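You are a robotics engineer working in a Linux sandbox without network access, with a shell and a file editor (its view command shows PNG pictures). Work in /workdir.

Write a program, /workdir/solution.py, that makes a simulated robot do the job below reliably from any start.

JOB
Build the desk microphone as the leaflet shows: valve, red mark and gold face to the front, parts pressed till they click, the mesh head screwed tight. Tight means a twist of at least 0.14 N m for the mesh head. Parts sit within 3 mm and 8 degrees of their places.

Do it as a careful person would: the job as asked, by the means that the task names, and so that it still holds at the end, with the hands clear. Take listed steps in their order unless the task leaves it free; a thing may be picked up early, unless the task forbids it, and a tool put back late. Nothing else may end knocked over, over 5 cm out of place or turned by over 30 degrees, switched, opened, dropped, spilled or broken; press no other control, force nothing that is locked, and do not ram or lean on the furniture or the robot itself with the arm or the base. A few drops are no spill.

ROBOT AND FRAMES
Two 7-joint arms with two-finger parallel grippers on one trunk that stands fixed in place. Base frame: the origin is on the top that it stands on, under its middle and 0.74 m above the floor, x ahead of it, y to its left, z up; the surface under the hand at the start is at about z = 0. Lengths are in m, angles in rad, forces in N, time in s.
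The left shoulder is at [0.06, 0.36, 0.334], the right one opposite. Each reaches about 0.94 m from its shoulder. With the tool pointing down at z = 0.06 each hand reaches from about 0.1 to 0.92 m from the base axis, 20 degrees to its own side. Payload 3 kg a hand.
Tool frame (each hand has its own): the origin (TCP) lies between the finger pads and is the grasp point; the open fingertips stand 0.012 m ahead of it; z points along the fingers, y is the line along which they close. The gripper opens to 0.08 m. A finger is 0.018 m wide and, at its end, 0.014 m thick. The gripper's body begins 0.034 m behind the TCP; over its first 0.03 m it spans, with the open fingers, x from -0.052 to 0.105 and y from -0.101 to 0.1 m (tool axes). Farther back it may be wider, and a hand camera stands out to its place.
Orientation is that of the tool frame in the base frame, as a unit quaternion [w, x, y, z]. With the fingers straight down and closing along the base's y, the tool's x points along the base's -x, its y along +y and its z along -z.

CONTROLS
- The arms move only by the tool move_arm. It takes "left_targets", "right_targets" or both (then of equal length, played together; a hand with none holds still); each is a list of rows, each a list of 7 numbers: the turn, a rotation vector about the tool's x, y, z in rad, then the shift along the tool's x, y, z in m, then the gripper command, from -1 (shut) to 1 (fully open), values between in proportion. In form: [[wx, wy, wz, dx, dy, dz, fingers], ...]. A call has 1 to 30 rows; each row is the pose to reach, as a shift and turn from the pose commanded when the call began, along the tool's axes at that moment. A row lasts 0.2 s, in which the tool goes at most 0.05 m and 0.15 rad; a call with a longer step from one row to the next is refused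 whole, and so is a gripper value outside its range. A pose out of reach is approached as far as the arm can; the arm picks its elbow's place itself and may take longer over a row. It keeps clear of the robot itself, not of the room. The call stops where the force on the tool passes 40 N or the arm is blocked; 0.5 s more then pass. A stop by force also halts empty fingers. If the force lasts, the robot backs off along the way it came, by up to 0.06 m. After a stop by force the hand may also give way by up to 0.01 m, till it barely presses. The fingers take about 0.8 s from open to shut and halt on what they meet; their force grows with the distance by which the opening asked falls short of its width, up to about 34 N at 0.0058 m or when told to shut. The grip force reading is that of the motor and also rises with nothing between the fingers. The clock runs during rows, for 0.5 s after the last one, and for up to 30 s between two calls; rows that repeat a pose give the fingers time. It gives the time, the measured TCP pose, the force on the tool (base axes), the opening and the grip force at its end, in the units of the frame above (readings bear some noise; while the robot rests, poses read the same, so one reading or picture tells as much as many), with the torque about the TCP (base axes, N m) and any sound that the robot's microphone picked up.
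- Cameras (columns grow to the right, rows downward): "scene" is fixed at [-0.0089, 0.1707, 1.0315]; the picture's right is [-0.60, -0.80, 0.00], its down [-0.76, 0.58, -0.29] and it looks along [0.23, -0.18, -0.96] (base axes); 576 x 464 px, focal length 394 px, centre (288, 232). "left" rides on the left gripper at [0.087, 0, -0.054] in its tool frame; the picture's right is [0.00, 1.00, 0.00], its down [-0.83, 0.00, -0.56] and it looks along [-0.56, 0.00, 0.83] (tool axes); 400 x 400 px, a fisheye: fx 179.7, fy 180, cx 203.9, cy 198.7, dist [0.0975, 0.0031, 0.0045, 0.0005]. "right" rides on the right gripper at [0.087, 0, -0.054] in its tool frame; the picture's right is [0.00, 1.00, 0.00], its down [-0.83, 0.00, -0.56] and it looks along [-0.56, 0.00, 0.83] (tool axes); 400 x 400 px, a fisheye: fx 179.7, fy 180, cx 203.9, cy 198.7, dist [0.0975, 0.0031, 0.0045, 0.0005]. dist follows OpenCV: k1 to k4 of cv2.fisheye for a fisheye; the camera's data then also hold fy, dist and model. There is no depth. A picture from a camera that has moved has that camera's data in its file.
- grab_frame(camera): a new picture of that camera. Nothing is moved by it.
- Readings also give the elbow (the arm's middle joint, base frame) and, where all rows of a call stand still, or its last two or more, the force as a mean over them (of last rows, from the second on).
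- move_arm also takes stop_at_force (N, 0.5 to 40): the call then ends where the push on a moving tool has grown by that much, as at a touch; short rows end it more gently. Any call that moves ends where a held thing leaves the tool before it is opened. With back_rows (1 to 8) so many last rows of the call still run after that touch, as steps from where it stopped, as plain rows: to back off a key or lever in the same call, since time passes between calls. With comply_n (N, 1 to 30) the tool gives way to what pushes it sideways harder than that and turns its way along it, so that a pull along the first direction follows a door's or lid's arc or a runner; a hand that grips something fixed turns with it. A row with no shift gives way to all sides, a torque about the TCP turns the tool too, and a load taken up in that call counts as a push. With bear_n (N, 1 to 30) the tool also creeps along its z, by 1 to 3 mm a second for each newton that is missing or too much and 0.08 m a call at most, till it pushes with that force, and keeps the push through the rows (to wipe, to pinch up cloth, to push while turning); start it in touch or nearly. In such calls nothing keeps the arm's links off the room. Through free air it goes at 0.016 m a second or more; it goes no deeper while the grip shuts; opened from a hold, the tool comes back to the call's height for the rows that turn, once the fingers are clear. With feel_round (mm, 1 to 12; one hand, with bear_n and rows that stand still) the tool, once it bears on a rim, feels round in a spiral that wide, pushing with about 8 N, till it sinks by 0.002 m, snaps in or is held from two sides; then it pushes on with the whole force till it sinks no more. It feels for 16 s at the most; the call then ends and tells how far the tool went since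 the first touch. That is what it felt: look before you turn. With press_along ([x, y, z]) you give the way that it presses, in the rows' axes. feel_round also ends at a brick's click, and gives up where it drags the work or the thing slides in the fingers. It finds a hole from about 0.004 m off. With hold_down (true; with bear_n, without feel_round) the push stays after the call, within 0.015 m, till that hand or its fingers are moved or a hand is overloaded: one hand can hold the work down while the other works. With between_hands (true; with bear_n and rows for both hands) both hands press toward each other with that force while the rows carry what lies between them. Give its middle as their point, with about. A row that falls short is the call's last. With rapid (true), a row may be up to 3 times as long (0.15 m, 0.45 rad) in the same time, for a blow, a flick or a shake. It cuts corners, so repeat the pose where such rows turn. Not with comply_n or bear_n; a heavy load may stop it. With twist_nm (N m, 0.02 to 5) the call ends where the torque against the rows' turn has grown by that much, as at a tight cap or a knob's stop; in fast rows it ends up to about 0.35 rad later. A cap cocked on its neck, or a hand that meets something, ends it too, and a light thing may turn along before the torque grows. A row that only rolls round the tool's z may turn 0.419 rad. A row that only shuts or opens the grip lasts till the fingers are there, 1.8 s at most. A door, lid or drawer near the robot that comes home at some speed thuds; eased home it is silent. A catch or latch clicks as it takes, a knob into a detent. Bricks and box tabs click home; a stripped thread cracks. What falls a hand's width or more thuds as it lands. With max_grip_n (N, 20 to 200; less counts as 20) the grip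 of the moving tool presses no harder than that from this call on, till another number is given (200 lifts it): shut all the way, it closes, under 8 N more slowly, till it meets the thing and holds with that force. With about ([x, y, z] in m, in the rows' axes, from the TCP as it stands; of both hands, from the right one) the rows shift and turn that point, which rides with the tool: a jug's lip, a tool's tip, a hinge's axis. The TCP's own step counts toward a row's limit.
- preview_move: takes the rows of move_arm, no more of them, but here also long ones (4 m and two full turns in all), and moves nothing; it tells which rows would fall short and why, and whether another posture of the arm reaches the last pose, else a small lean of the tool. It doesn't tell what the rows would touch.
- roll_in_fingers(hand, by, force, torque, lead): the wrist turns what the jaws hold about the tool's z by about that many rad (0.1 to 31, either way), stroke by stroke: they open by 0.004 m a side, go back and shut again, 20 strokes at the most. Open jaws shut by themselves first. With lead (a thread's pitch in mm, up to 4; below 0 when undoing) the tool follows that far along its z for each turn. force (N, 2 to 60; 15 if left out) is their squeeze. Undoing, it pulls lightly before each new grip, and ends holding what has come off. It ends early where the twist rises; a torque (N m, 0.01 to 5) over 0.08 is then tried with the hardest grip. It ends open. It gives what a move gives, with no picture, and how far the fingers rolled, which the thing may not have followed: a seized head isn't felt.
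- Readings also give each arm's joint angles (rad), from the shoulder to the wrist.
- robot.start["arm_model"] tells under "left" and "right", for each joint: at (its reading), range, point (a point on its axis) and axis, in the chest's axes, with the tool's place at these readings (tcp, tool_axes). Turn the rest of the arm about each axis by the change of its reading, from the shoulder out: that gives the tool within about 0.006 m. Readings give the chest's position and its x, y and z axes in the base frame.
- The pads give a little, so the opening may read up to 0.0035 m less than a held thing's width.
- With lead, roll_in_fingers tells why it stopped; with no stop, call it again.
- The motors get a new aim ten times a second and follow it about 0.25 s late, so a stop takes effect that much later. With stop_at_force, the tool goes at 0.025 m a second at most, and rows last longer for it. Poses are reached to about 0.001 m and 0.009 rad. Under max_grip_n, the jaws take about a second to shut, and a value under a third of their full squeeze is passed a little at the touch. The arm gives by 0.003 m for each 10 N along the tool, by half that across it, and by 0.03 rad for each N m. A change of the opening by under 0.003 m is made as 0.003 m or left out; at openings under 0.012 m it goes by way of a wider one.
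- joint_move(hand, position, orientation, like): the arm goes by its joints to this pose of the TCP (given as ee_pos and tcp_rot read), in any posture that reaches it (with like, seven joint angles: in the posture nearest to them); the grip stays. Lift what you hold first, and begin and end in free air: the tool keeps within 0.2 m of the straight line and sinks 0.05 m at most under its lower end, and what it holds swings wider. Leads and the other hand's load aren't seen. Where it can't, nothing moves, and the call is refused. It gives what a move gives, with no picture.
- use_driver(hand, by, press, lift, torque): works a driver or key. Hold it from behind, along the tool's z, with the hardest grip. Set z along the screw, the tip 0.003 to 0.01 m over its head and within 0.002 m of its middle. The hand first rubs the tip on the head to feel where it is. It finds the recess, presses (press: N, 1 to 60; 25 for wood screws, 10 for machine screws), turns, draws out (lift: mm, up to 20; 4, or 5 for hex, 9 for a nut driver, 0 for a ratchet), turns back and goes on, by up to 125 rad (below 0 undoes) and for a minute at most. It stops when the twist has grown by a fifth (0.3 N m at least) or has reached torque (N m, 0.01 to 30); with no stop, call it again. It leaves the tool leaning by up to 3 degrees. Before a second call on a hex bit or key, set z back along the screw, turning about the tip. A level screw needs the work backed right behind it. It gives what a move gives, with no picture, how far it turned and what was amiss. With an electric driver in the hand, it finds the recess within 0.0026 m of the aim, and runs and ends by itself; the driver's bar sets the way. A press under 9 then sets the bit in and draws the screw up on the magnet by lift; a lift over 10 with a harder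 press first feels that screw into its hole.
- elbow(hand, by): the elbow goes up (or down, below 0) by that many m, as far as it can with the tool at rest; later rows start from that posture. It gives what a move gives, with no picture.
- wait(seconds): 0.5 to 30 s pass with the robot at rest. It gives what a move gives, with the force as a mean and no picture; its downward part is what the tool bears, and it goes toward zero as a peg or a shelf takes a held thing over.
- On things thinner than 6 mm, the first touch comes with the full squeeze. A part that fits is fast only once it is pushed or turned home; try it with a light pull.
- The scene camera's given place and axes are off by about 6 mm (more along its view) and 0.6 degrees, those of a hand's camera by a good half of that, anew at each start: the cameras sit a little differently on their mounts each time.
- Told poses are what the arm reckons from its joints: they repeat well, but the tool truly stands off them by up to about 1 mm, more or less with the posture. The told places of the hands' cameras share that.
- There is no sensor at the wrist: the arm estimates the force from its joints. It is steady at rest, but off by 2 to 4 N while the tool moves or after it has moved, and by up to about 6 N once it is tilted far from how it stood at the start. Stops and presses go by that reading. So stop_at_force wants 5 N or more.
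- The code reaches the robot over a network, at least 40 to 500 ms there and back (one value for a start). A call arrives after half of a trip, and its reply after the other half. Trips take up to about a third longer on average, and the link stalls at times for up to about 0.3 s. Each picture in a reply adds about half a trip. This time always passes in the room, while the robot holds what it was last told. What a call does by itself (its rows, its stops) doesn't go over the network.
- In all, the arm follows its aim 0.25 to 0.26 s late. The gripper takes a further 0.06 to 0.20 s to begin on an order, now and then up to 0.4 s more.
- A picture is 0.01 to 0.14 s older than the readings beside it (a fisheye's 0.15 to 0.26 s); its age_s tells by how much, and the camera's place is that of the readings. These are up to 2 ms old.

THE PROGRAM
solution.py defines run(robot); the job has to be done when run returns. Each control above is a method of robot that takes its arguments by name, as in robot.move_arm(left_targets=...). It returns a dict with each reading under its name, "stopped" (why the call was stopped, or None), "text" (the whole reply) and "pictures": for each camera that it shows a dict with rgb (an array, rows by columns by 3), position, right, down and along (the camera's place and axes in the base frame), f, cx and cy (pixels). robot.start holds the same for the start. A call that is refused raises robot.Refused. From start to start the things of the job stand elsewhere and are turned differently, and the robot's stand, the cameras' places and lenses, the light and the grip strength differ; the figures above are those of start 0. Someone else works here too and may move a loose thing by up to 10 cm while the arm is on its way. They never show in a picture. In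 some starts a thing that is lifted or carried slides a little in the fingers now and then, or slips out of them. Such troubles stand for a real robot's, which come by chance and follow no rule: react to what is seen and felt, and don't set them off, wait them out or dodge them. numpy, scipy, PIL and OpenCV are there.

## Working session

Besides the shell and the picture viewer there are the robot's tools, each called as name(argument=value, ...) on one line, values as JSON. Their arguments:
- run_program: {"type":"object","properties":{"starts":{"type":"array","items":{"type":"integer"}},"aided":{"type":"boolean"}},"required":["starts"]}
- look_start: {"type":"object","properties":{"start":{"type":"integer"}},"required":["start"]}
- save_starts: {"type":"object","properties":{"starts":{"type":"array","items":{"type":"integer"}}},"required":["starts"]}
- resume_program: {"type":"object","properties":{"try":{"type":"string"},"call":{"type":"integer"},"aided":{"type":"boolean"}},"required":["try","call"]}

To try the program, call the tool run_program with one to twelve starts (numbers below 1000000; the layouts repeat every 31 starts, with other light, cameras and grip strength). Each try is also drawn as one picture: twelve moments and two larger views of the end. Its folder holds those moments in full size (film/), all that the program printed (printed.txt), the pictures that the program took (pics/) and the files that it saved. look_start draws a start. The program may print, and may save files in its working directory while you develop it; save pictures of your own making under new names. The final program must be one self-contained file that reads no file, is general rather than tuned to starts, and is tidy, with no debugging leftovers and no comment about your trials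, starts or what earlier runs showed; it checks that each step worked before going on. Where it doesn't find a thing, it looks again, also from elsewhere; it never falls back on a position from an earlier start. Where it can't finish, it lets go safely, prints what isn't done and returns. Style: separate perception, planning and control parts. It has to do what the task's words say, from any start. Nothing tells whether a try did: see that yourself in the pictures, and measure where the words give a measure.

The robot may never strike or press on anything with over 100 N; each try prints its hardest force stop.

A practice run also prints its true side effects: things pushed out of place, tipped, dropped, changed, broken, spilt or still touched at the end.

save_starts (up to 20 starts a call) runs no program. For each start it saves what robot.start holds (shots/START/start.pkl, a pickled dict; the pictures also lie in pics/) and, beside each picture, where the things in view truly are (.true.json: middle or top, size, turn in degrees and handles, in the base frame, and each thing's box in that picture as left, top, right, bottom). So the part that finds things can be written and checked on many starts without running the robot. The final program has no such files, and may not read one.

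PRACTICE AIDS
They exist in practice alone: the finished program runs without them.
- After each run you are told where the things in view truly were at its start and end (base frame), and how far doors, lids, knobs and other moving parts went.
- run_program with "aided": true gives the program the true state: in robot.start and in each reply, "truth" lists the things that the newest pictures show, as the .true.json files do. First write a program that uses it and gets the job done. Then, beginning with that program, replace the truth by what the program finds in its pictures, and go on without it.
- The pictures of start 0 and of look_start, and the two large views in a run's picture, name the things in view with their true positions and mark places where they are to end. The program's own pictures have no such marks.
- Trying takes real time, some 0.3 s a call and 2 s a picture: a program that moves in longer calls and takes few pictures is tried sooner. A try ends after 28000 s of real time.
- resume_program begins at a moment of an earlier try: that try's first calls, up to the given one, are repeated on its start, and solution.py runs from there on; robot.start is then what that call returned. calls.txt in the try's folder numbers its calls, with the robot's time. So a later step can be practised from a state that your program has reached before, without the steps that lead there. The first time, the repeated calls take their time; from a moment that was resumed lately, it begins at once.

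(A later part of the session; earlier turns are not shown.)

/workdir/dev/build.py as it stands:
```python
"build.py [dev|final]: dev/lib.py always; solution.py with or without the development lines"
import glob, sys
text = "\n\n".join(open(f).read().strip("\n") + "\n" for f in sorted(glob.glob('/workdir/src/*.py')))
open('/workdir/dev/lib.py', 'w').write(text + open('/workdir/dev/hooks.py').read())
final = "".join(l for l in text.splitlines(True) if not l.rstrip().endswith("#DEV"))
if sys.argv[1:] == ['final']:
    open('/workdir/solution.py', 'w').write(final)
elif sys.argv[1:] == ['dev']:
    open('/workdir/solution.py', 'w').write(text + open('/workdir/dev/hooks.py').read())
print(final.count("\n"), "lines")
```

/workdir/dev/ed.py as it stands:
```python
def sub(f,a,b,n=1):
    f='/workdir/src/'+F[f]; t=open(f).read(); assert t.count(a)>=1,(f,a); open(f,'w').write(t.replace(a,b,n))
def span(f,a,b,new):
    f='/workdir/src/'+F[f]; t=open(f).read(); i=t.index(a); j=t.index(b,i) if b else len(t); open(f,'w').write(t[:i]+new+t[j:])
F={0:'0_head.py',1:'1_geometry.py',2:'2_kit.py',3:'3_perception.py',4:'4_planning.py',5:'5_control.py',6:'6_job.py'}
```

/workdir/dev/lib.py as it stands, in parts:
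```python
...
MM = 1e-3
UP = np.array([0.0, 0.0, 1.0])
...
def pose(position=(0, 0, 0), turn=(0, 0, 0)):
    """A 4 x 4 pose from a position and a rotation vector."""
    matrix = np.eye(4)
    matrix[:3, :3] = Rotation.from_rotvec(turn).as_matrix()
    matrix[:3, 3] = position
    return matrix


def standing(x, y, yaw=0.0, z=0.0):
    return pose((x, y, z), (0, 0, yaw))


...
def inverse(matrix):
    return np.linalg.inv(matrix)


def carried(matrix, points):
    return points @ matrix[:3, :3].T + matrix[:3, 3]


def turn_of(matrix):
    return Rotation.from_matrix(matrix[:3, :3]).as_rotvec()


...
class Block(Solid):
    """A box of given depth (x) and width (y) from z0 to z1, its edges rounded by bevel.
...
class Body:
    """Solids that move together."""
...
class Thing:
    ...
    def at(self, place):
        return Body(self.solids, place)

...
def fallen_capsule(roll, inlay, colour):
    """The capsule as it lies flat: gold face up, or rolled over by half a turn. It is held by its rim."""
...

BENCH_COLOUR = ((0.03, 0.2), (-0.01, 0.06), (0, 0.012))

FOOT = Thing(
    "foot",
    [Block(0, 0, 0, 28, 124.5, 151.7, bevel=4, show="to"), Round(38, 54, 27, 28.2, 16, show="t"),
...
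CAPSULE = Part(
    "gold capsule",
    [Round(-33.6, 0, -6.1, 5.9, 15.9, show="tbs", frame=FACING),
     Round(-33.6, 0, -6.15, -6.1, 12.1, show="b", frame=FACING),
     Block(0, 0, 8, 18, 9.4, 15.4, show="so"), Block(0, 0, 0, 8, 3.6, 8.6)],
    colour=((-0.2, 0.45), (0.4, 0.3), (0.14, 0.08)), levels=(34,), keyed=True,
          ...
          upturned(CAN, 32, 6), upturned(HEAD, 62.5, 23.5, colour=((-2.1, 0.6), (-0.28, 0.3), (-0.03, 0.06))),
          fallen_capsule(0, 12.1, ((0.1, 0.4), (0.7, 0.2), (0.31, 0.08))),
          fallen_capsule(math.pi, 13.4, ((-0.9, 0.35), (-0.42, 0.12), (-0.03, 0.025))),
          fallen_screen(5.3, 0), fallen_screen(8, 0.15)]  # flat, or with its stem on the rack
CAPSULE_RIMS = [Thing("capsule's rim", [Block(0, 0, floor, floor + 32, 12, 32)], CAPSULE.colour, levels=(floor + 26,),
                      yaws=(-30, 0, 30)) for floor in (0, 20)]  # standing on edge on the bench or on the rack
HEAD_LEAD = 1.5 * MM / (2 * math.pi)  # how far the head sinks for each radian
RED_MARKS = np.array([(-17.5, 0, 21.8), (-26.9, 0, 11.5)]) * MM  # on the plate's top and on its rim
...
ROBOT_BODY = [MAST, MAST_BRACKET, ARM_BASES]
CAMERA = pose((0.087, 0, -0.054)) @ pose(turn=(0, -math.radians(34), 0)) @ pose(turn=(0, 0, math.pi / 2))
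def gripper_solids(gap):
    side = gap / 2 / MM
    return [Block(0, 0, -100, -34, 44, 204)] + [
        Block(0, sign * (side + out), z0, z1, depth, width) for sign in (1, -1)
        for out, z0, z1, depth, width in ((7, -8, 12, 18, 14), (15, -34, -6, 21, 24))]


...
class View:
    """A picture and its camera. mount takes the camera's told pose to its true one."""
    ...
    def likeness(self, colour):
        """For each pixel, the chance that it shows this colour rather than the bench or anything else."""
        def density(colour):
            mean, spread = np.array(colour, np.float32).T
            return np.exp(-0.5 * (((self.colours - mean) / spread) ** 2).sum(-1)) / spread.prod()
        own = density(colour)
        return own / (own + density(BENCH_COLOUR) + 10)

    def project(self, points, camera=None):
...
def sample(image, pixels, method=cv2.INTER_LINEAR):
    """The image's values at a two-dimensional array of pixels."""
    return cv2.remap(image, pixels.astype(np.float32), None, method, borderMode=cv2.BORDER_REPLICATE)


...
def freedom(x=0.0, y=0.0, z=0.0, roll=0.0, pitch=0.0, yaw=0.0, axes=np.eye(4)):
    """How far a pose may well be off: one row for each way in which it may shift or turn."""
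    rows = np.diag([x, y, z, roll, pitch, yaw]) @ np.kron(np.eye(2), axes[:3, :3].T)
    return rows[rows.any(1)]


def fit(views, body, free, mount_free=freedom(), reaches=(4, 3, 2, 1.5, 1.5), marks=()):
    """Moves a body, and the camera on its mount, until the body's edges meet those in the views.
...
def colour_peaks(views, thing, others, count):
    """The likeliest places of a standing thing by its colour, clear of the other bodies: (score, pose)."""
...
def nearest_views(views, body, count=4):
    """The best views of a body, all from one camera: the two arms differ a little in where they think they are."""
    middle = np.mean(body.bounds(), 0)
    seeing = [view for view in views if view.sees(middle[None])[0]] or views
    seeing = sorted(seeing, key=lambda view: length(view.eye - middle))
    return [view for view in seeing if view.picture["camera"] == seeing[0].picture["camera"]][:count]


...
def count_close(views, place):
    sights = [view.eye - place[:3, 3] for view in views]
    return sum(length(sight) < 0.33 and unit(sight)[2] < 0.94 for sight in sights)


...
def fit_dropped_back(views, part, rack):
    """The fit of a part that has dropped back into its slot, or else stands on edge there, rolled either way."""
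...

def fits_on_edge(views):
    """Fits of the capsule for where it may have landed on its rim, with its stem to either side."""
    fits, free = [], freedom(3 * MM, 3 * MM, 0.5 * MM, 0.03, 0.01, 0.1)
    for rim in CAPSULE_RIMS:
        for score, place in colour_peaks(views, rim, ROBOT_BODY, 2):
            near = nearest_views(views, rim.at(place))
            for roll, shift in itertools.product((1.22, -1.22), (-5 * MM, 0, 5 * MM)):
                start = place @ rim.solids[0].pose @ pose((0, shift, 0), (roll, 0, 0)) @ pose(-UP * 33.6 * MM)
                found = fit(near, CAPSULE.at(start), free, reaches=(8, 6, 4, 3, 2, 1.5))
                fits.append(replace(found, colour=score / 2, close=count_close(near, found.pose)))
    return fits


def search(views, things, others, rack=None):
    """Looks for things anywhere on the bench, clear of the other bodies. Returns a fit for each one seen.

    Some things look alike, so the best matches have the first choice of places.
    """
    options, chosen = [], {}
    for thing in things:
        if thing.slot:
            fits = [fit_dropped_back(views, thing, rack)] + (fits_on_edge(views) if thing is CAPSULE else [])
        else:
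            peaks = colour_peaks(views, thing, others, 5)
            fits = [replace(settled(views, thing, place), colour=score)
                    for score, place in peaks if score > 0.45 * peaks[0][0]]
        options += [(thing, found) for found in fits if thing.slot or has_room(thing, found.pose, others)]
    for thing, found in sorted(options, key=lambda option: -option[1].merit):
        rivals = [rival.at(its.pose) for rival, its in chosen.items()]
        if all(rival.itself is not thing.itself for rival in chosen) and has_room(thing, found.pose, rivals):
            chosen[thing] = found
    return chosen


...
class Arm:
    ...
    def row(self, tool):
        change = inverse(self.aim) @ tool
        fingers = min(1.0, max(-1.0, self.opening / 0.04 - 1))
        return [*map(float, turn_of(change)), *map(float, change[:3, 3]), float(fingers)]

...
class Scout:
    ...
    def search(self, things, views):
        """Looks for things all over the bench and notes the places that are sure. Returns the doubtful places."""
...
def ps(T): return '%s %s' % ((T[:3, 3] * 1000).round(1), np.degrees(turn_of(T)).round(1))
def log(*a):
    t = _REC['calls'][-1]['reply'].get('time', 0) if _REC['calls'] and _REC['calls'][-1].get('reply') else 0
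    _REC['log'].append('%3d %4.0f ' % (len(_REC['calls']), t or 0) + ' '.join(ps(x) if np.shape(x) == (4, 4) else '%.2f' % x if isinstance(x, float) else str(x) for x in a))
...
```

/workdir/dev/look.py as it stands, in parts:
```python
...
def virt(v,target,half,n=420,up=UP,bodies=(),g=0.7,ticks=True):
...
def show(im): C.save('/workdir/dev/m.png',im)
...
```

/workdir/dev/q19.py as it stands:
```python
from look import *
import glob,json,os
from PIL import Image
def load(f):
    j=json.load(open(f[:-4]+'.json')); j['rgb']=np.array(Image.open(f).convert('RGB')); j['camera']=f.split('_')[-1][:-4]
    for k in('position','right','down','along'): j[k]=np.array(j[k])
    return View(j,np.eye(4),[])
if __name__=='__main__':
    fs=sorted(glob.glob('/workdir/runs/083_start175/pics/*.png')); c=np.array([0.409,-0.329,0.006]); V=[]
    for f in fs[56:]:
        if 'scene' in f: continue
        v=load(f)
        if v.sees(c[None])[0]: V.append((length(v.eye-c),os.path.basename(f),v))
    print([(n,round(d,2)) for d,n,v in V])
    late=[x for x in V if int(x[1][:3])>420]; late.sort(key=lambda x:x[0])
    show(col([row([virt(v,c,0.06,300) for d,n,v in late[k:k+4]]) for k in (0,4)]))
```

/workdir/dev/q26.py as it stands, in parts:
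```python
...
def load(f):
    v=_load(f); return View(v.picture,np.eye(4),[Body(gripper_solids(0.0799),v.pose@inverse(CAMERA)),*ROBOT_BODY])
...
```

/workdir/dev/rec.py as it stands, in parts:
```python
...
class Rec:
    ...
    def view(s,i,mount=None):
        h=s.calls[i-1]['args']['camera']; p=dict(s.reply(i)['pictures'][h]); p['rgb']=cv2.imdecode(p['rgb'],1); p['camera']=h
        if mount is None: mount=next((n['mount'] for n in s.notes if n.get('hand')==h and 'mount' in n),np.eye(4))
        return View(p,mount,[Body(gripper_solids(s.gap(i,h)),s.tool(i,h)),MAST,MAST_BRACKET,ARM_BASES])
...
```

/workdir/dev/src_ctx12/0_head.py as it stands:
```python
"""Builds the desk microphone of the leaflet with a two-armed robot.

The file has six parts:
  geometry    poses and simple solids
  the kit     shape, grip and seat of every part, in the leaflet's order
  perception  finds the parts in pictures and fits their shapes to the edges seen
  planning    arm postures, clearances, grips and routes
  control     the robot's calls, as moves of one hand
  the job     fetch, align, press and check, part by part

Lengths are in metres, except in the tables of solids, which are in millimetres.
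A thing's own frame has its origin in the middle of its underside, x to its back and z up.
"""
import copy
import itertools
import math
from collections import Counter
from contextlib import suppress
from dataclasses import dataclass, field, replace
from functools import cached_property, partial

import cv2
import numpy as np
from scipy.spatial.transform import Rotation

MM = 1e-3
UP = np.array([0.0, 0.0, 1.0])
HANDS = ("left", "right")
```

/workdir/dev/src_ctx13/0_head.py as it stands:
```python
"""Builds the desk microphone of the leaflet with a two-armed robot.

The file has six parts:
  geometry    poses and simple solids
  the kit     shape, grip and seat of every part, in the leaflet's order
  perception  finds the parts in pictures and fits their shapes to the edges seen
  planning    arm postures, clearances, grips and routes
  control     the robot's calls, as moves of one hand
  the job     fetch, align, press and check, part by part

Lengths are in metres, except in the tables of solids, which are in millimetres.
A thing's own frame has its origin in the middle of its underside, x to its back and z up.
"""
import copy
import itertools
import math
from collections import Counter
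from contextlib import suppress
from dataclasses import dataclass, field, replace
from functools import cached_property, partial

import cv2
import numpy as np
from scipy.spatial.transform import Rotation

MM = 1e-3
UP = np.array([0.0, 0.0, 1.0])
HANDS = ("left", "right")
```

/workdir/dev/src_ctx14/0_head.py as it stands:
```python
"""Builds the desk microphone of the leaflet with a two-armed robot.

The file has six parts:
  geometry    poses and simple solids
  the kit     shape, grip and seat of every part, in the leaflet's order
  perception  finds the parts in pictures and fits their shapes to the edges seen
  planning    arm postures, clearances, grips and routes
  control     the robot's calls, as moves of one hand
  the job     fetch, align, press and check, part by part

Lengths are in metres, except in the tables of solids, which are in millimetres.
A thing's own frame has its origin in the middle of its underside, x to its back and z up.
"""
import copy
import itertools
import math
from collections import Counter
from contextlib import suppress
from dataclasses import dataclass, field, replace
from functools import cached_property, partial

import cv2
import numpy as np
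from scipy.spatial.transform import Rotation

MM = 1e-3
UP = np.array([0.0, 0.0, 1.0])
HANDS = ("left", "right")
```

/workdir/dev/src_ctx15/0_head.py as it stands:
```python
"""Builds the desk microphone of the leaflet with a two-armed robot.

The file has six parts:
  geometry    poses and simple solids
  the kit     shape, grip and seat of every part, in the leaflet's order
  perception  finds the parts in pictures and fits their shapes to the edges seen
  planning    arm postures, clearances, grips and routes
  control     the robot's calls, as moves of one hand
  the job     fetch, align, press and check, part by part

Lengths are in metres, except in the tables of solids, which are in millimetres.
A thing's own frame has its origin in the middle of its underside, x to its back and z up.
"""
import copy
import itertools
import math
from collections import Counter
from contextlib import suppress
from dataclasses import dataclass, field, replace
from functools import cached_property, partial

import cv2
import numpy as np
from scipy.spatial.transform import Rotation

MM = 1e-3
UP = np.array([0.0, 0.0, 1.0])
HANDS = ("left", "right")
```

View /workdir/dev/m.png

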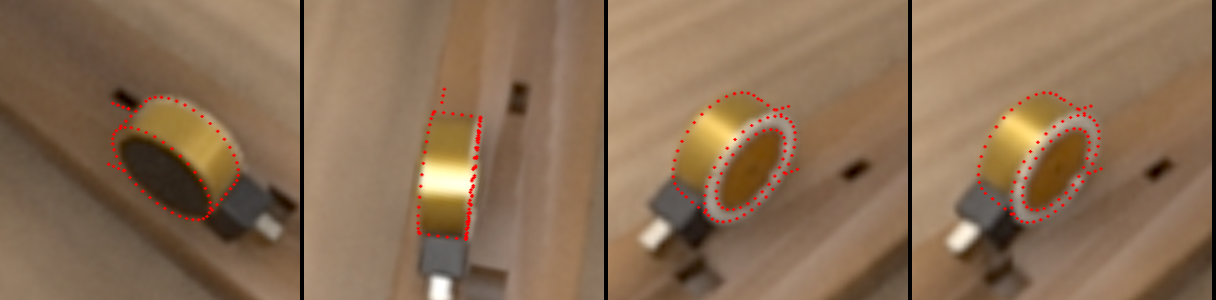

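```bash
cd /workdir/dev && cat > q31.py <<'EOF'
from q26 import *
rack,L,places=pickle.load(open('q29.pkl','rb'))
V=[]
for n,p,m in L:
    v=View(p,m); v.blockers=[Body(gripper_solids(0.028),v.pose@inverse(m)@inverse(CAMERA)),*ROBOT_BODY]; v.name=n
    if int(n[:3])>=528: V.append(v)
c=np.array([0.3295,-0.347,0.036])
print('rim colours')
for v in V:
    P=c+np.array([[0,0,0.0159],[0,0.011,0.011],[0,-0.011,0.011]]); print(v.name,sample(v.colours,v.project(P)[None])[0].round(2).tolist(),'stem',[sample(v.colours,v.project(c+np.array([[0,s*0.0195,-0.007]]))[None])[0,0,0].round(2) for s in(1,-1)])
for k in (1,2,3,4,5,6,8,10,15,22):
    print(k,[[( round(s,2),(p[:2,3]*1000).round().tolist()) for s,p in colour_peaks(V[:k],r,ROBOT_BODY,4)] for r in CAPSULE_RIMS[1:]])
EOF
python q31.py | sed 's/np.float[0-9]*//g' | cut -c1-260
```

```text
rim colours
528_left.png [[-0.17000000178813934, 0.5199999809265137, 0.20999999344348907], [0.5799999833106995, 0.05000000074505806, 0.17000000178813934], [-0.07000000029802322, 0.27000001072883606, 0.09000000357627869]] stem [(-1.02), (0.42)]
543_left.png [[-0.10000000149011612, 0.800000011920929, 0.33000001311302185], [-0.009999999776482582, 0.7599999904632568, 0.3199999928474426], [0.05999999865889549, 0.05000000074505806, 0.029999999329447746]] stem [(-0.34), (0.2)]
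547_left.png [[-0.10999999940395355, 0.27000001072883606, 0.10999999940395355], [0.25999999046325684, 0.4699999988079071, 0.25999999046325684], [-0.1599999964237213, 0.25, 0.09000000357627869]] stem [(-1.36), (-0.98)]
550_left.png [[-0.30000001192092896, 0.7599999904632568, 0.3199999928474426], [-0.20000000298023224, 0.7599999904632568, 0.30000001192092896], [-0.3499999940395355, 0.3100000023841858, 0.11999999731779099]] stem [(-1.18), (-0.8)]
554_left.png [[-0.1599999964237213, 0.7900000214576721, 0.3400000035762787], [-0.6299999952316284, 0.9900000095367432, 0.3799999952316284], [-0.5199999809265137, 0.6100000143051147, 0.20000000298023224]] stem [(-0.49), (-0.55)]
557_left.png [[-0.20000000298023224, 0.6899999976158142, 0.2800000011920929], [-0.5199999809265137, 0.7300000190734863, 0.25], [-0.3700000047683716, 0.2800000011920929, 0.07999999821186066]] stem [(-1.23), (-0.43)]
585_left.png [[-0.1599999964237213, 0.5899999737739563, 0.23999999463558197], [-0.029999999329447746, 0.6399999856948853, 0.27000001072883606], [-0.10999999940395355, 0.1899999976158142, 0.05000000074505806]] stem [(-1.64), (-1.66)]
589_left.png [[-0.11999999731779099, 0.49000000953674316, 0.20999999344348907], [0.14000000059604645, 0.6299999952316284, 0.30000001192092896], [0.28999999165534973, -0.18000000715255737, -0.009999999776482582]] stem [(-0.54), (0.08)]
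623_left.png [[-0.18000000715255737, 0.5400000214576721, 0.23000000417232513], [0.5699999928474426, 0.10000000149011612, 0.18000000715255737], [-0.07999999821186066, 0.2800000011920929, 0.10000000149011612]] stem [(-1.11), (0.44)]
638_left.png [[-0.10999999940395355, 0.7900000214576721, 0.33000001311302185], [-0.03999999910593033, 0.7699999809265137, 0.3199999928474426], [0.019999999552965164, 0.07999999821186066, 0.03999999910593033]] stem [(-0.29), (0.02)]
648_left.png [[-0.14000000059604645, 0.27000001072883606, 0.10000000149011612], [0.27000001072883606, 0.47999998927116394, 0.25999999046325684], [-0.14000000059604645, 0.23000000417232513, 0.07999999821186066]] stem [(-1.25), (-0.92)]
715_left.png [[-0.27000001072883606, 0.6800000071525574, 0.27000001072883606], [-0.4399999976158142, 0.699999988079071, 0.25999999046325684], [-0.23999999463558197, 0.2800000011920929, 0.07999999821186066]] stem [(-1.97), (-0.61)]
718_left.png [[-0.25999999046325684, 0.7900000214576721, 0.3400000035762787], [-0.6800000071525574, 0.8899999856948853, 0.3499999940395355], [-0.5799999833106995, 0.6700000166893005, 0.23000000417232513]] stem [(-0.54), (-0.6)]
752_left.png [[-0.25999999046325684, 0.8500000238418579, 0.3499999940395355], [-0.3799999952316284, 0.8700000047683716, 0.36000001430511475], [-0.3400000035762787, 0.4699999988079071, 0.15000000596046448]] stem [(-0.24), (-0.3)]
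756_left.png [[-0.33000001311302185, 0.75, 0.3100000023841858], [-0.15000000596046448, 0.699999988079071, 0.28999999165534973], [-0.47999998927116394, 0.30000001192092896, 0.10000000149011612]] stem [(-1.29), (-1.3)]
772_left.png [[-0.09000000357627869, 0.800000011920929, 0.33000001311302185], [-0.07000000029802322, 0.7900000214576721, 0.33000001311302185], [-0.009999999776482582, 0.10000000149011612, 0.05000000074505806]] stem [(-0.32), (-0.07)]
783_left.png [[-0.17000000178813934, 0.6800000071525574, 0.28999999165534973], [-0.4699999988079071, 0.6600000262260437, 0.20000000298023224], [-0.3799999952316284, 0.6499999761581421, 0.25]] stem [(-1.67), (-0.77)]
815_left.png [[-0.30000001192092896, 0.8399999737739563, 0.3499999940395355], [0.3700000047683716, 0.25, 0.20999999344348907], [-0.23999999463558197, 0.38999998569488525, 0.12999999523162842]] stem [(-0.28), (0.11)]
818_left.png [[-0.5299999713897705, 0.8399999737739563, 0.33000001311302185], [-0.9200000166893005, 0.8299999833106995, 0.30000001192092896], [-0.7799999713897705, 0.9200000166893005, 0.33000001311302185]] stem [(-1.12), (-0.98)]
841_left.png [[-0.25, 0.7200000286102295, 0.3100000023841858], [0.18000000715255737, 0.5099999904632568, 0.2800000011920929], [-0.029999999329447746, 0.029999999329447746, 0.03999999910593033]] stem [(-0.14), (-0.34)]
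929_left.png [[-0.14000000059604645, 0.5699999928474426, 0.23999999463558197], [-0.03999999910593033, 0.6399999856948853, 0.27000001072883606], [-0.10999999940395355, 0.18000000715255737, 0.03999999910593033]] stem [(-1.63), (-1.61)]
932_left.png [[-0.2199999988079071, 0.699999988079071, 0.30000001192092896], [-0.4399999976158142, 0.6399999856948853, 0.20000000298023224], [-0.38999998569488525, 0.6600000262260437, 0.23999999463558197]] stem [(-1.72), (-0.69)]
1 [[((0.41), [330.0, -344.0]), ((0.28), [330.0, -284.0]), ((0.27), [306.0, -284.0]), ((0.18), [306.0, -314.0])]]
2 [[((0.34), [330.0, -344.0]), ((0.21), [306.0, -296.0]), ((0.18), [312.0, -377.0]), ((0.11), [330.0, -281.0])]]
3 [[((0.36), [330.0, -344.0]), ((0.18), [306.0, -299.0]), ((0.13), [312.0, -380.0]), ((0.13), [519.0, 4.0])]]
4 [[((0.33), [39.0, -188.0]), ((0.32), [330.0, -344.0]), ((0.32), [36.0, -152.0]), ((0.19), [6.0, -194.0])]]
5 [[((0.33), [39.0, -188.0]), ((0.32), [36.0, -152.0]), ((0.31), [330.0, -344.0]), ((0.19), [6.0, -194.0])]]
6 [[((0.33), [39.0, -188.0]), ((0.32), [330.0, -344.0]), ((0.32), [36.0, -152.0]), ((0.19), [6.0, -194.0])]]
8 [[((0.3), [60.0, -92.0]), ((0.3), [330.0, -344.0]), ((0.22), [60.0, -122.0]), ((0.2), [36.0, -152.0])]]
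10 [[((0.3), [330.0, -344.0]), ((0.3), [60.0, -92.0]), ((0.22), [60.0, -122.0]), ((0.2), [36.0, -152.0])]]
15 [[((0.31), [6.0, -71.0]), ((0.3), [330.0, -344.0]), ((0.21), [3.0, -173.0]), ((0.2), [3.0, 163.0])]]
22 [[((0.28), [330.0, -344.0]), ((0.19), [0.0, -74.0]), ((0.12), [519.0, 4.0]), ((0.1), [9.0, 79.0])]]
```

```bash
cd /workdir/dev && cat > e.py <<'EOF'
from ed import *
span(2,'CAPSULE_RIMS =','HEAD_LEAD =','''CAPSULE_RIMS = [Thing("capsule's rim", [Block(0, 0, floor, floor + 32, 12, 32)], GOLD, levels=(floor + 26,),
                      yaws=(-30, 0, 30)) for floor in (0, 20)]  # standing on edge on the bench or on the rack
''')
sub(2,'fallen_capsule(0, 12.1, ((0.1, 0.4), (0.7, 0.2), (0.31, 0.08))),','fallen_capsule(0, 12.1, GOLD),')
sub(2,'''BENCH_COLOUR = ((0.03, 0.2), (-0.01, 0.06), (0, 0.012))
''','''BENCH_COLOUR = ((0.03, 0.2), (-0.01, 0.06), (0, 0.012))
GOLD = ((0.1, 0.4), (0.7, 0.2), (0.31, 0.08))
DARK = ((-0.9, 0.35), (-0.42, 0.12), (-0.03, 0.025))
''')
sub(2,'''GOLD),
          fallen_capsule(math.pi, 13.4, ((-0.9, 0.35), (-0.42, 0.12), (-0.03, 0.025))),''','''GOLD), fallen_capsule(math.pi, 13.4, DARK),''')
span(3,'def fits_on_edge(views):','def search(views, things','''def fits_on_edge(views):
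    """Fits of the capsule where it may have landed on its rim. The dark stem shows which way it has rolled."""
    fits, free = [], freedom(3 * MM, 3 * MM, 0.5 * MM, 0.01, 0.01, 0.1)
    for rim in CAPSULE_RIMS:
        for score, place in colour_peaks(views, rim, ROBOT_BODY, 2):
            near = nearest_views(views, rim.at(place))
            for roll, shift in itertools.product((1, -1), (-5 * MM, 0, 5 * MM)):
                start = place @ rim.solids[0].pose @ pose((0, shift, 0), (roll * 1.22, 0, 0)) @ pose(-UP * 33.6 * MM)
                found = fit(near, CAPSULE.at(start), free, reaches=(8, 6, 4, 3, 2, 1.5))
                stem = carried(found.pose, np.array([(0, roll * 6, 11)]) * MM)
                dark = np.mean([sample(view.likeness(DARK), view.project(stem)[None]) for view in near])
                log('dark', roll, float(dark), float(score))  #DEV
                fits.append(replace(found, colour=(score + dark) / 2, close=count_close(near, found.pose)))
    return fits


''')
EOF
python e.py && python build.py && cat > q30.py <<'EOF'
from q26 import *
rack,L,places=pickle.load(open('q29.pkl','rb'))
V=[]
for n,p,m in L:
    v=View(p,m); v.blockers=[Body(gripper_solids(0.028),v.pose@inverse(m)@inverse(CAMERA)),*ROBOT_BODY]; v.name=n
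    if int(n[:3])>=528: V.append(v)
for a,k in ((0,1),(0,2),(0,3),(0,5),(0,10),(1,3),(3,5),(4,7),(6,8),(11,14),(14,17),(0,22)):
    vs=V[a:k]; t=time.time(); F=fits_on_edge(vs); print(a,k,'%.1fs'%(time.time()-t))
    for sg in (1,-1):
        f=max([f for f in F if turn_of(f.pose)[0]*sg>0],key=lambda f:f.merit); print('   ',ps(f.pose@pose(UP*0.0336)),'%.2f %.2f %d merit %.2f'%(f.support,f.colour,f.close,f.merit))
    g=fit_dropped_back(vs,CAPSULE,rack); print('    back %.2f'%g.merit)
f=max(F,key=lambda f:f.merit); c=carried(f.pose,UP*0.025)
show(row([virt(v,c,0.04,300,bodies=[CAPSULE.at(f.pose),carried(f.pose,np.array([(0,6,11),(0,0,0)])*MM)]) for v in nearest_views(vs,CAPSULE.at(f.pose))]))
EOF
python q30.py
```

```text
2501 lines
0 1 0.6s
    [ 329.65 -367.42   15.98] [69.89  1.6   2.24] 0.71 0.72 1 merit 1.07
    [ 327.98 -331.69   35.79] [-70.01  -2.02   3.05] 0.84 0.20 1 merit 0.94
    back 0.57
0 2 1.1s
    [ 330.58 -345.86   36.06] [69.38  9.8  14.02] 0.49 0.69 2 merit 0.83
    [ 331.1  -346.04   35.8 ] [-69.17 -12.66  17.93] 0.44 0.20 2 merit 0.54
    back 0.51
0 3 1.4s
    [ 329.39 -346.87   36.47] [69.64  2.33  3.01] 0.69 0.70 3 merit 1.04
    [ 328.62 -342.3    36.01] [-69.86  -2.93   4.21] 0.63 0.22 2 merit 0.74
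    back 0.50
0 5 2.1s
    [ 329.49 -347.14   36.53] [69.65  1.71  1.91] 0.74 0.70 3 merit 1.09
    [ 329.5  -347.21   36.59] [-69.56  -0.96   1.75] 0.75 0.21 4 merit 0.85
    back 0.45
0 10 2.3s
    [ 330.54 -347.24   35.99] [69.88  3.67  5.07] 0.73 0.68 3 merit 1.07
    [ 330.17 -347.29   36.17] [-69.76  -2.39   4.07] 0.76 0.19 4 merit 0.86
    back 0.47
1 3 1.1s
    [ 331.13 -346.35   35.71] [69.48 10.52 15.03] 0.58 0.71 2 merit 0.93
    [ 329.19 -341.31   36.07] [-68.57 -15.96  22.81] 0.50 0.22 1 merit 0.61
    back 0.45
3 5 0.9s
    [ 329.49 -347.56   36.24] [69.78  0.9   1.19] 0.77 0.70 1 merit 1.12
    [ 329.47 -347.43   36.28] [-69.73  -0.72   1.02] 0.77 0.21 2 merit 0.87
    back 0.62
4 7 1.5s
    [ 329.58 -347.14   36.44] [69.69  1.19  1.38] 0.78 0.65 2 merit 1.11
    [ 329.58 -347.13   36.47] [-69.62  -0.61   1.02] 0.75 0.16 3 merit 0.83
    back 0.58
6 8 1.2s
    [ 310.91 -354.06   16.11] [ 67.56 -21.36 -30.59] 0.35 0.24 2 merit 0.47
    [ 325.24 -343.83   36.05] [-68.34  17.49 -25.07] 0.37 0.21 2 merit 0.47
    back 0.42
11 14 1.6s
    [ 329.19 -346.74   35.99] [69.91  1.76  2.32] 0.71 0.65 1 merit 1.03
    [ 329.28 -346.35   35.88] [-69.92  -1.43   2.36] 0.68 0.16 3 merit 0.76
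    back 0.47
14 17 1.6s
    [ 329.7  -346.14   36.46] [69.52  4.81  6.46] 0.61 0.66 3 merit 0.94
    [ 329.63 -347.4    36.23] [-69.76  -1.07   2.21] 0.64 0.22 3 merit 0.75
    back 0.40
0 22 3.2s
    [ 329.46 -345.25   35.71] [70.09  2.17  2.67] 0.64 0.59 3 merit 0.94
    [ 329.57 -344.93   35.53] [-70.13  -1.45   2.29] 0.59 0.20 3 merit 0.68
    back 0.43
```

View /workdir/dev/m.png

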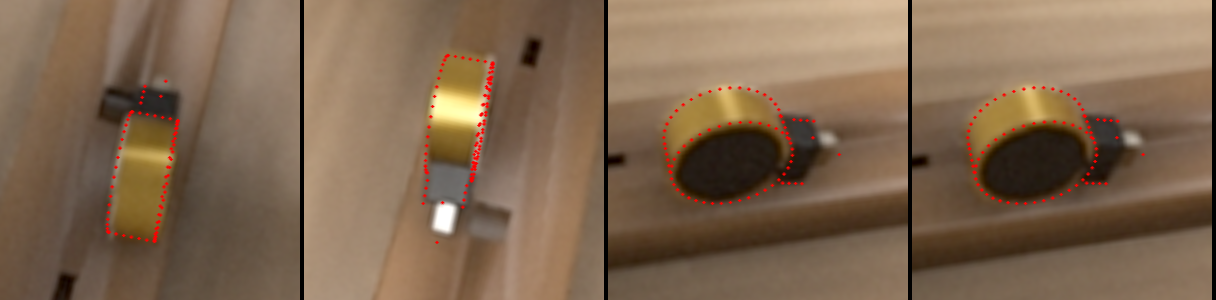

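```bash
cd /workdir/dev && cat > e.py <<'EOF'
from ed import *
span(2,'CAPSULE_RIMS =','HEAD_LEAD =','''CAPSULE_RIMS = [Thing("capsule's rim", [Block(0, 0, floor, floor + 32, 12, 32)], GOLD, levels=(floor + 26,))
                for floor in (0, 20)]  # as it stands on edge on the bench or on the rack
''')
span(3,'def fits_on_edge(views):','def search(views, things','''def fits_on_edge(views):
    """Fits of the capsule where it may have landed on its rim. The dark stem shows which way it has rolled."""
    fits, free = [], freedom(3 * MM, 3 * MM, 0.5 * MM, 0.01, 0.01, 0.1)
    for rim in CAPSULE_RIMS:
        for score, place in colour_peaks(views, rim, ROBOT_BODY, 2):
            near = nearest_views(views, rim.at(place))
            for side, yaw in itertools.product((1, -1), (-0.4, 0, 0.4)):
                rolled = standing(0, 0, yaw) @ pose(turn=(side * 1.22, 0, 0)) @ pose(-UP * 33.6 * MM)
                rough = fit(near, CAPSULE.at(place @ rim.solids[0].pose @ rolled), free, reaches=(8, 6, 4, 3))
                found = fit(near, CAPSULE.at(rough.pose), free)
                stem = carried(found.pose, np.array([[(0, side * 6, 11)]]) * MM)
                dark = np.mean([sample(view.likeness(DARK), view.project(stem)) for view in near])
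                fits.append(replace(found, colour=(score + dark) / 2, close=count_close(near, found.pose)))
    return fits


''')
EOF
python e.py && python build.py && python q30.py; cd .. && python dev/build.py dev
```

```text
2502 lines
0 1 0.7s
    [ 329.41 -362.95   15.82] [69.94  2.    2.59] 0.74 0.66 1 merit 1.07
    [ 328.3  -342.46   36.23] [-69.74  -2.52   3.67] 0.78 0.20 1 merit 0.88
    back 0.57
0 2 1.2s
    [ 330.16 -346.6    36.39] [69.56  5.71  8.01] 0.62 0.68 2 merit 0.96
    [ 328.41 -342.06   36.3 ] [-69.73  -3.46   4.66] 0.63 0.22 2 merit 0.74
    back 0.51
0 3 1.8s
    [ 328.89 -342.68   35.79] [69.91  3.94  5.67] 0.62 0.50 3 merit 0.87
    [ 328.8  -342.35   35.97] [-69.93  -3.64   5.2 ] 0.60 0.23 2 merit 0.72
    back 0.50
0 5 2.5s
    [ 329.48 -347.18   36.8 ] [69.52  2.11  1.95] 0.74 0.70 3 merit 1.09
    [ 329.53 -347.22   36.76] [-69.48  -1.15   2.31] 0.73 0.21 4 merit 0.83
    back 0.45
0 10 2.5s
    [ 330.56 -347.16   36.07] [69.87  4.19  5.96] 0.73 0.68 3 merit 1.07
    [ 329.6  -347.24   36.55] [-69.7   -1.24   1.85] 0.77 0.19 4 merit 0.87
    back 0.47
1 3 1.3s
    [ 330.59 -346.96   35.86] [69.91  4.48  6.65] 0.60 0.69 2 merit 0.95
    [ 330.62 -347.04   35.83] [-69.85  -4.64   6.55] 0.61 0.21 1 merit 0.72
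    back 0.45
3 5 1.0s
    [ 329.49 -347.4    36.68] [69.61  0.8   1.13] 0.78 0.70 1 merit 1.13
    [ 329.51 -347.45   36.63] [-69.52  -0.58   0.88] 0.77 0.21 2 merit 0.88
    back 0.62
4 7 1.9s
    [ 329.45 -347.19   36.7 ] [69.57  1.89  1.76] 0.80 0.65 2 merit 1.12
    [ 329.52 -347.2    36.76] [-69.49  -0.6    1.49] 0.77 0.16 3 merit 0.85
    back 0.58
6 8 1.3s
    [ 329.1  -346.6    36.37] [69.73  2.93  3.69] 0.74 0.70 2 merit 1.08
    [ 329.35 -345.79   35.67] [-70.1   -2.51   3.88] 0.50 0.21 2 merit 0.60
    back 0.42
11 14 2.1s
    [ 329.15 -346.64   36.16] [69.91  2.27  2.62] 0.74 0.64 1 merit 1.06
    [ 329.27 -346.51   35.78] [-69.91  -1.72   3.02] 0.67 0.17 3 merit 0.75
    back 0.47
14 17 2.1s
    [ 329.82 -346.14   36.74] [69.19  5.9   7.5 ] 0.62 0.67 3 merit 0.95
    [ 329.69 -347.3    36.39] [-69.72  -1.33   3.38] 0.66 0.22 3 merit 0.77
    back 0.40
0 22 3.9s
    [ 329.4  -345.2    35.41] [70.31  2.72  2.91] 0.65 0.57 3 merit 0.94
    [ 329.48 -344.78   35.1 ] [-70.32  -1.43   2.37] 0.61 0.20 3 merit 0.71
    back 0.43
2502 lines
```

```bash
cd /workdir/dev && cat > e.py <<'EOF'
from ed import *
sub(3,'''            for side, yaw in itertools.product((1, -1), (-0.4, 0, 0.4)):
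                rolled = standing(0, 0, yaw) @''','''            for side, shift, yaw in itertools.product((1, -1), (-3 * MM, 3 * MM), (-0.4, 0, 0.4)):
                rolled = standing(0, shift, yaw) @''')
EOF
python e.py && cd .. && python dev/build.py dev && cd dev && python q30.py | grep " \[69\| \[70"
```

```text
2502 lines
    [ 328.24 -343.27   35.93] [69.88  3.01  4.13] 0.73 0.63 1 merit 1.05
    [ 329.46 -346.45   37.04] [69.32  4.6   6.3 ] 0.73 0.68 2 merit 1.07
    [ 329.93 -346.72   36.32] [69.61  4.87  6.57] 0.70 0.69 3 merit 1.05
    [ 329.43 -347.23   36.41] [69.75  1.77  2.04] 0.76 0.70 3 merit 1.11
    [ 330.58 -347.12   36.1 ] [69.82  4.22  6.12] 0.74 0.68 3 merit 1.08
    [ 330.11 -347.01   36.38] [69.7   3.42  4.64] 0.77 0.70 2 merit 1.12
    [ 329.49 -347.38   36.68] [69.6   0.79  1.12] 0.79 0.70 1 merit 1.14
    [ 329.48 -347.22   36.69] [69.54  1.82  1.62] 0.82 0.65 2 merit 1.14
    [ 329.14 -346.66   36.39] [69.7   2.94  3.69] 0.75 0.70 2 merit 1.10
    [ 329.17 -346.67   36.07] [69.94  2.3   2.66] 0.73 0.64 1 merit 1.06
    [ 329.77 -346.16   36.74] [69.22  5.66  7.31] 0.64 0.67 3 merit 0.98
    [ 329.41 -345.19   35.43] [70.39  2.59  2.83] 0.66 0.57 3 merit 0.95
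```

run_program(starts=[200,203])

```text
start 200: the program ran to its end; ended at 1021 s after 837 calls; force stops 0; side effects: none; picture: runs/091_start200/film.png
truly, at the start (base frame, m): microphone foot middle [0.236, -0.082, 0.025], turned -88.0 degrees; damper ring middle [0.134, 0.077, 0.005], turned -62.0 degrees; green amplifier board middle [0.32, -0.21, 0.036], turned -90.0 degrees; body sleeve middle [0.112, 0.165, 0.035], turned -68.0 degrees; transformer can middle [0.347, 0.025, 0.016], turned -106.0 degrees; microphone frame middle [0.093, -0.09, 0.041], turned -65.0 degrees; glass valve middle [0.315, -0.275, 0.038], turned -90.0 degrees; head plate middle [0.202, -0.273, 0.011], turned -96.0 degrees; gold capsule middle [0.315, -0.33, 0.037], turned -90.0 degrees; mesh head middle [0.213, 0.172, 0.032], turned -118.0 degrees; cream knob middle [0.31, 0.082, 0.009], turned -122.0 degrees; cream knob middle [0.358, 0.182, 0.009], turned -98.0 degrees; pop screen middle [0.315, -0.405, 0.091], turned -90.0 degrees; microphone leaflet middle [0.552, -0.066, 0.133], turned -104.0 degrees
truly, at the end (base frame, m): microphone foot middle [0.236, -0.082, 0.025], turned -88.0 degrees; damper ring middle [0.248, -0.081, 0.033], turned -58.0 degrees; body sleeve middle [0.247, -0.081, 0.091], turned -81.0 degrees; transformer can middle [0.272, -0.026, 0.045], turned -118.0 degrees; microphone frame middle [0.248, -0.081, 0.079], turned -88.0 degrees; head plate middle [0.248, -0.081, 0.131], turned -88.0 degrees; mesh head middle [0.248, -0.081, 0.167], turned -131.0 degrees; cream knob middle [0.198, -0.137, 0.039], turned -134.0 degrees; cream knob middle [0.194, -0.029, 0.039], turned -84.0 degrees; pop screen middle [0.189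, -0.083, 0.115], turned -87.0 degrees
The mesh head is tight: it bore 0.20 N m.
The microphone is built.

start 203: the program ran to its end; ended at 1205 s after 851 calls; force stops 0; side effects: none; picture: runs/091_start203/film.png
truly, at the start (base frame, m): microphone foot middle [0.302, -0.116, 0.025], turned -74.0 degrees; damper ring middle [0.161, -0.071, 0.005], turned -69.0 degrees; green amplifier board middle [0.32, -0.26, 0.036], turned -90.0 degrees; body sleeve middle [0.141, 0.217, 0.035], turned -75.0 degrees; transformer can middle [0.323, 0.009, 0.016], turned -100.0 degrees; microphone frame middle [0.169, -0.272, 0.041], turned -83.0 degrees; glass valve middle [0.315, -0.325, 0.038], turned -90.0 degrees; head plate middle [0.191, -0.361, 0.011], turned -74.0 degrees; gold capsule middle [0.315, -0.38, 0.037], turned -90.0 degrees; mesh head middle [0.107, 0.036, 0.032], turned -127.0 degrees; cream knob middle [0.243, 0.032, 0.009], turned -83.0 degrees; cream knob middle [0.187, 0.055, 0.009], turned -103.0 degrees; pop screen middle [0.315, -0.455, 0.091], turned -90.0 degrees; microphone leaflet middle [0.593, 0.051, 0.133], turned -94.0 degrees
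truly, at the end (base frame, m): microphone foot middle [0.302, -0.116, 0.025], turned -74.0 degrees; damper ring middle [0.314, -0.112, 0.033], turned -52.0 degrees; body sleeve middle [0.314, -0.112, 0.091], turned -119.0 degrees; transformer can middle [0.324, -0.053, 0.045], turned -115.0 degrees; microphone frame middle [0.314, -0.112, 0.079], turned -74.0 degrees; head plate middle [0.314, -0.112, 0.131], turned -75.0 degrees; mesh head middle [0.314, -0.112, 0.167], turned -127.0 degrees; cream knob middle [0.249, -0.075, 0.039], turned -53.0 degrees; cream knob middle [0.279, -0.179, 0.039], turned -102.0 degrees; pop screen middle [0.257, -0.129, 0.115], turned -74.0 degrees
Trying again: no longer in its place: frame.
Trying again: the left arm did not get through: the robot refused the move.
Trying again: the fingers did not get down to the head plate.
The mesh head is tight: it bore 0.26 N m.
The microphone is built.
```

```bash
cd /workdir && sed -n '/^def fake_racked/,/^def /p;/^def fake_drop/,/^def /p' dev/hooks.py; cat dev/resume.py; python dev/resume.py 'fit the gold capsule' 1 091_start203; dev/L 091_start200 150 | grep after
```

```text
def fake_drop(pilot, arm, path):
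    part = pilot.bench.held
    if not DROP or not arm.load or not path or part.slot or part.itself in _DROPPED or part.itself is not part: return path
    _DROPPED.add(part); R = np.random.default_rng(int(abs(arm.tool[0, 3]) * 1e6))
    if R.random() > DROP * (0.2 if part in (RING, FRAME, PLATE) else 1): return path
    a, b = arm.joints, path[0]; s = R.uniform(0.05, 0.75); arm.swing(a + s * (b - a))
    way = (arm_frames(arm.hand, a + (s + 0.05) * (b - a))[TOOL] - arm.tool)[:3, 3]; v = R.uniform(0.01, 0.04); way = unit(way) * v
    T = [pose(way * k) @ arm.aim for k in (1, 2, 3)]; log('FAKE drop', part.name, 'from', arm.tool[:3, 3], 'speed', float(v * 5))
    arm.opening = arm.gap + 0.008; arm.play(T); arm.fingers(0); arm.rig.call('wait', seconds=1)
    log('FAKE fell', str([(t['centre'], t.get('tilt')) for t in arm.rig.readings.get('truth') or () if t['name'].endswith(part.name[-4:])]))
    raise Trouble('dropped')
RDROP = {}
def fake_racked(arm, part):
def fake_racked(arm, part):
    "drops a racked part just after its pick: name -> (height, offset)"
    if part.name not in RDROP: return
    R = np.random.default_rng(int(abs(arm.tool[0, 3]) * 1e6)); h, off = RDROP.pop(part.name); off = unit(R.normal(size=2)) * off if np.isscalar(off) else np.array(off, float)
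    arm.move(raised(arm.aim, min(h, 45) * MM), 0.04); arm.move(nudged(arm.aim, np.array([*off * MM, max(h - 45, 0) * MM, *globals().get('RTILT', (0, 0, 0))])), 0.04); log('FAKE rdrop', part.name, off)
    arm.opening = arm.gap + 0.006; arm.play([raised(arm.aim, 0.004 * k) for k in range(1, 9)]); arm.fingers(0); arm.rig.call('wait', seconds=1); arm.look()
    log('FAKE fell', str([(t['centre'], t.get('tilt')) for t in arm.rig.readings.get('truth') or () if t['name'].endswith(part.name[-4:])]))
    raise Trouble('dropped')
"resume.py 'step prefix' COUNT RUN...: solution.py = dev build that restores each RUN's state at that step (COUNT steps, 0 = all)"
import sys,pickle,glob,subprocess,numpy as np
subprocess.run(['python','/workdir/dev/build.py','dev'],stdout=subprocess.DEVNULL)
sys.path.insert(0,'/workdir/dev'); import lib
from lib import *
step,count,runs=sys.argv[1],int(sys.argv[2]),sys.argv[3:]
states=[]
for run in runs:
    R=pickle.load(open(f'/workdir/runs/{run}/rec.pkl','rb'))
    S=[n for n in R['notes'] if n['kind']=='state' and n['step'].startswith(step)]
    if S: S=dict(S[0]); call=S['call']
    else:
        call=int([l for l in R['log'] if '----- '+step in l][0].split()[0]); N=[n for n in R['notes'] if n['call']<=call]
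        head=[n for n in N if n['kind']=='after'][-1]['place']; foot=head@pose(-np.array(HEAD.seat)*MM)
        rack=[n for n in N if n['kind']=='standing' and n['part']=='green board'][0]['place']@inverse(in_slot(BOARD,np.eye(4)))
        tr=R['start']['truth']; kn=[t for t in tr if 'knob' in t['name']]; lf=[t for t in tr if 'leaflet' in t['name']][0]
        places={'foot':foot,'rack':rack,'pop screen':in_slot(SCREEN,rack),'leaflet':standing(*lf['centre'][:2],math.radians(lf['yaw']+90))}
        for k,t in zip(KNOBS,kn): places[k.name]=standing(*t['centre'][:2])
        mounts={n['hand']:n['mount'] for n in N if 'mount' in n}
        S=dict(step='screw the mesh head tight',places={k:v.tolist() for k,v in places.items()},fitted={p.name:pose(np.array(p.seat)*MM).tolist() for p in STEPS[:9]},latched=0,
               arms={h:dict(mount=np.array(mounts.get(h,np.eye(4))).tolist(),opening=0.064) for h in HANDS})
    while R['calls'][call-1]['name']=='grab_frame' or 'reply' not in R['calls'][call-1]: call-=1
    r=R['calls'][call-1]['reply']; S['key']=[*r['left_ee_pos'],*r['right_ee_pos']]; S['count']=count
    states.append(S); print(run,'call',call, 'time', r.get('time'), [l.strip()[:60] for l in open(f'/workdir/runs/{run}/calls.txt') if l.split()[0].rstrip(':.')==str(call)])
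open('/workdir/solution.py','a').write(f'''
_STATES={states!r}
_run2=run
def run(robot):
    global STATE
    key=np.array([*robot.start['left_ee_pos'],*robot.start['right_ee_pos']])
    STATE=min(_STATES,key=lambda S:length(np.array(S['key'])-key)); _run2(robot)
''')
091_start203 call 389 time 600.0 ['389 601.8 s move_arm']
102 0 after [-0.044 0.125 2.87] 0.79 68
139 0 after [-0.299 0.363 1.119] 0.75 70
181 0 after [-0.1 -0.024 1.523] 0.74 157
237 0 after [0.241 0.009 0.015] 0.57 7
279 0 after [-0.681 -0.195 -1.326] 0.50 39
323 0 after [-0.013 -0.527 -0.734] 0.85 105
374 0 after [-0.284 0.061 -1.068] 0.74 89
420 0 after [0.19 -0.366 -0.32] 0.67 52
450 0 after [0.514 0.316 -0.296] 0.74 89
751 0 after [-0.157 -0.377 -0.663] 0.87 45
794 0 after [-0.192 -0.122 1.075] 0.85 43
835 0 after [0.298 -0.23 -1.311] 0.66 105
```

```bash
cd /workdir && grep -n " 600.0 s" runs/091_start203/calls.txt; python dev/resume.py 'fit the gold capsule' 1 091_start203 091_start200; cat >> solution.py <<'EOF'
RDROP={'gold capsule': (22,(13,30))}
RTILT=(0.5,0,0)
EOF
```

```text
387:387 600.0 s wait
091_start203 call 389 time 600.0 ['389 601.8 s move_arm']
091_start200 call 373 time 476.4 ['373 476.4 s wait']
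```

resume_program(try="091_start200", call=373)

```text
start 200: the program ran to its end; ended at 854 s after 99 calls; force stops 0; side effects: none; picture: runs/092_start200/film.png
truly, at the start (base frame, m): microphone foot middle [0.236, -0.082, 0.025], turned -88.0 degrees; damper ring middle [0.134, 0.077, 0.005], turned -62.0 degrees; green amplifier board middle [0.32, -0.21, 0.036], turned -90.0 degrees; body sleeve middle [0.112, 0.165, 0.035], turned -68.0 degrees; transformer can middle [0.347, 0.025, 0.016], turned -106.0 degrees; microphone frame middle [0.093, -0.09, 0.041], turned -65.0 degrees; glass valve middle [0.315, -0.275, 0.038], turned -90.0 degrees; head plate middle [0.202, -0.273, 0.011], turned -96.0 degrees; gold capsule middle [0.315, -0.33, 0.037], turned -90.0 degrees; mesh head middle [0.213, 0.172, 0.032], turned -118.0 degrees; cream knob middle [0.31, 0.082, 0.009], turned -122.0 degrees; cream knob middle [0.358, 0.182, 0.009], turned -98.0 degrees; pop screen middle [0.315, -0.405, 0.091], turned -90.0 degrees; microphone leaflet middle [0.552, -0.066, 0.133], turned -104.0 degrees
truly, at the end (base frame, m): microphone foot middle [0.236, -0.081, 0.025], turned -88.0 degrees; damper ring middle [0.248, -0.081, 0.033], turned -58.0 degrees; body sleeve middle [0.247, -0.081, 0.091], turned -81.0 degrees; transformer can middle [0.272, -0.026, 0.045], turned -118.0 degrees; microphone frame middle [0.248, -0.081, 0.079], turned -88.0 degrees; head plate middle [0.248, -0.081, 0.131], turned -88.0 degrees; gold capsule middle [0.328, -0.388, 0.033], turned -90.0 degrees; mesh head middle [0.213, 0.172, 0.032], turned -118.0 degrees; cream knob middle [0.31, 0.082, 0.009], turned -122.0 degrees; cream knob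 middle [0.358, 0.182, 0.009], turned -98.0 degrees; pop screen middle [0.315, -0.405, 0.091], turned -90.0 degrees
Trying again: dropped.
Trying again: neither hand can get at the gold capsule.
Trying again: neither hand can get at the gold capsule.
Trying again: neither hand can get at the gold capsule.
Trying again: neither hand can get at the gold capsule.
Trying again: neither hand can get at the gold capsule.
Trying again: neither hand can get at the gold capsule.
Stopped: neither hand can get at the gold capsule. Not done: fit the gold capsule.
```

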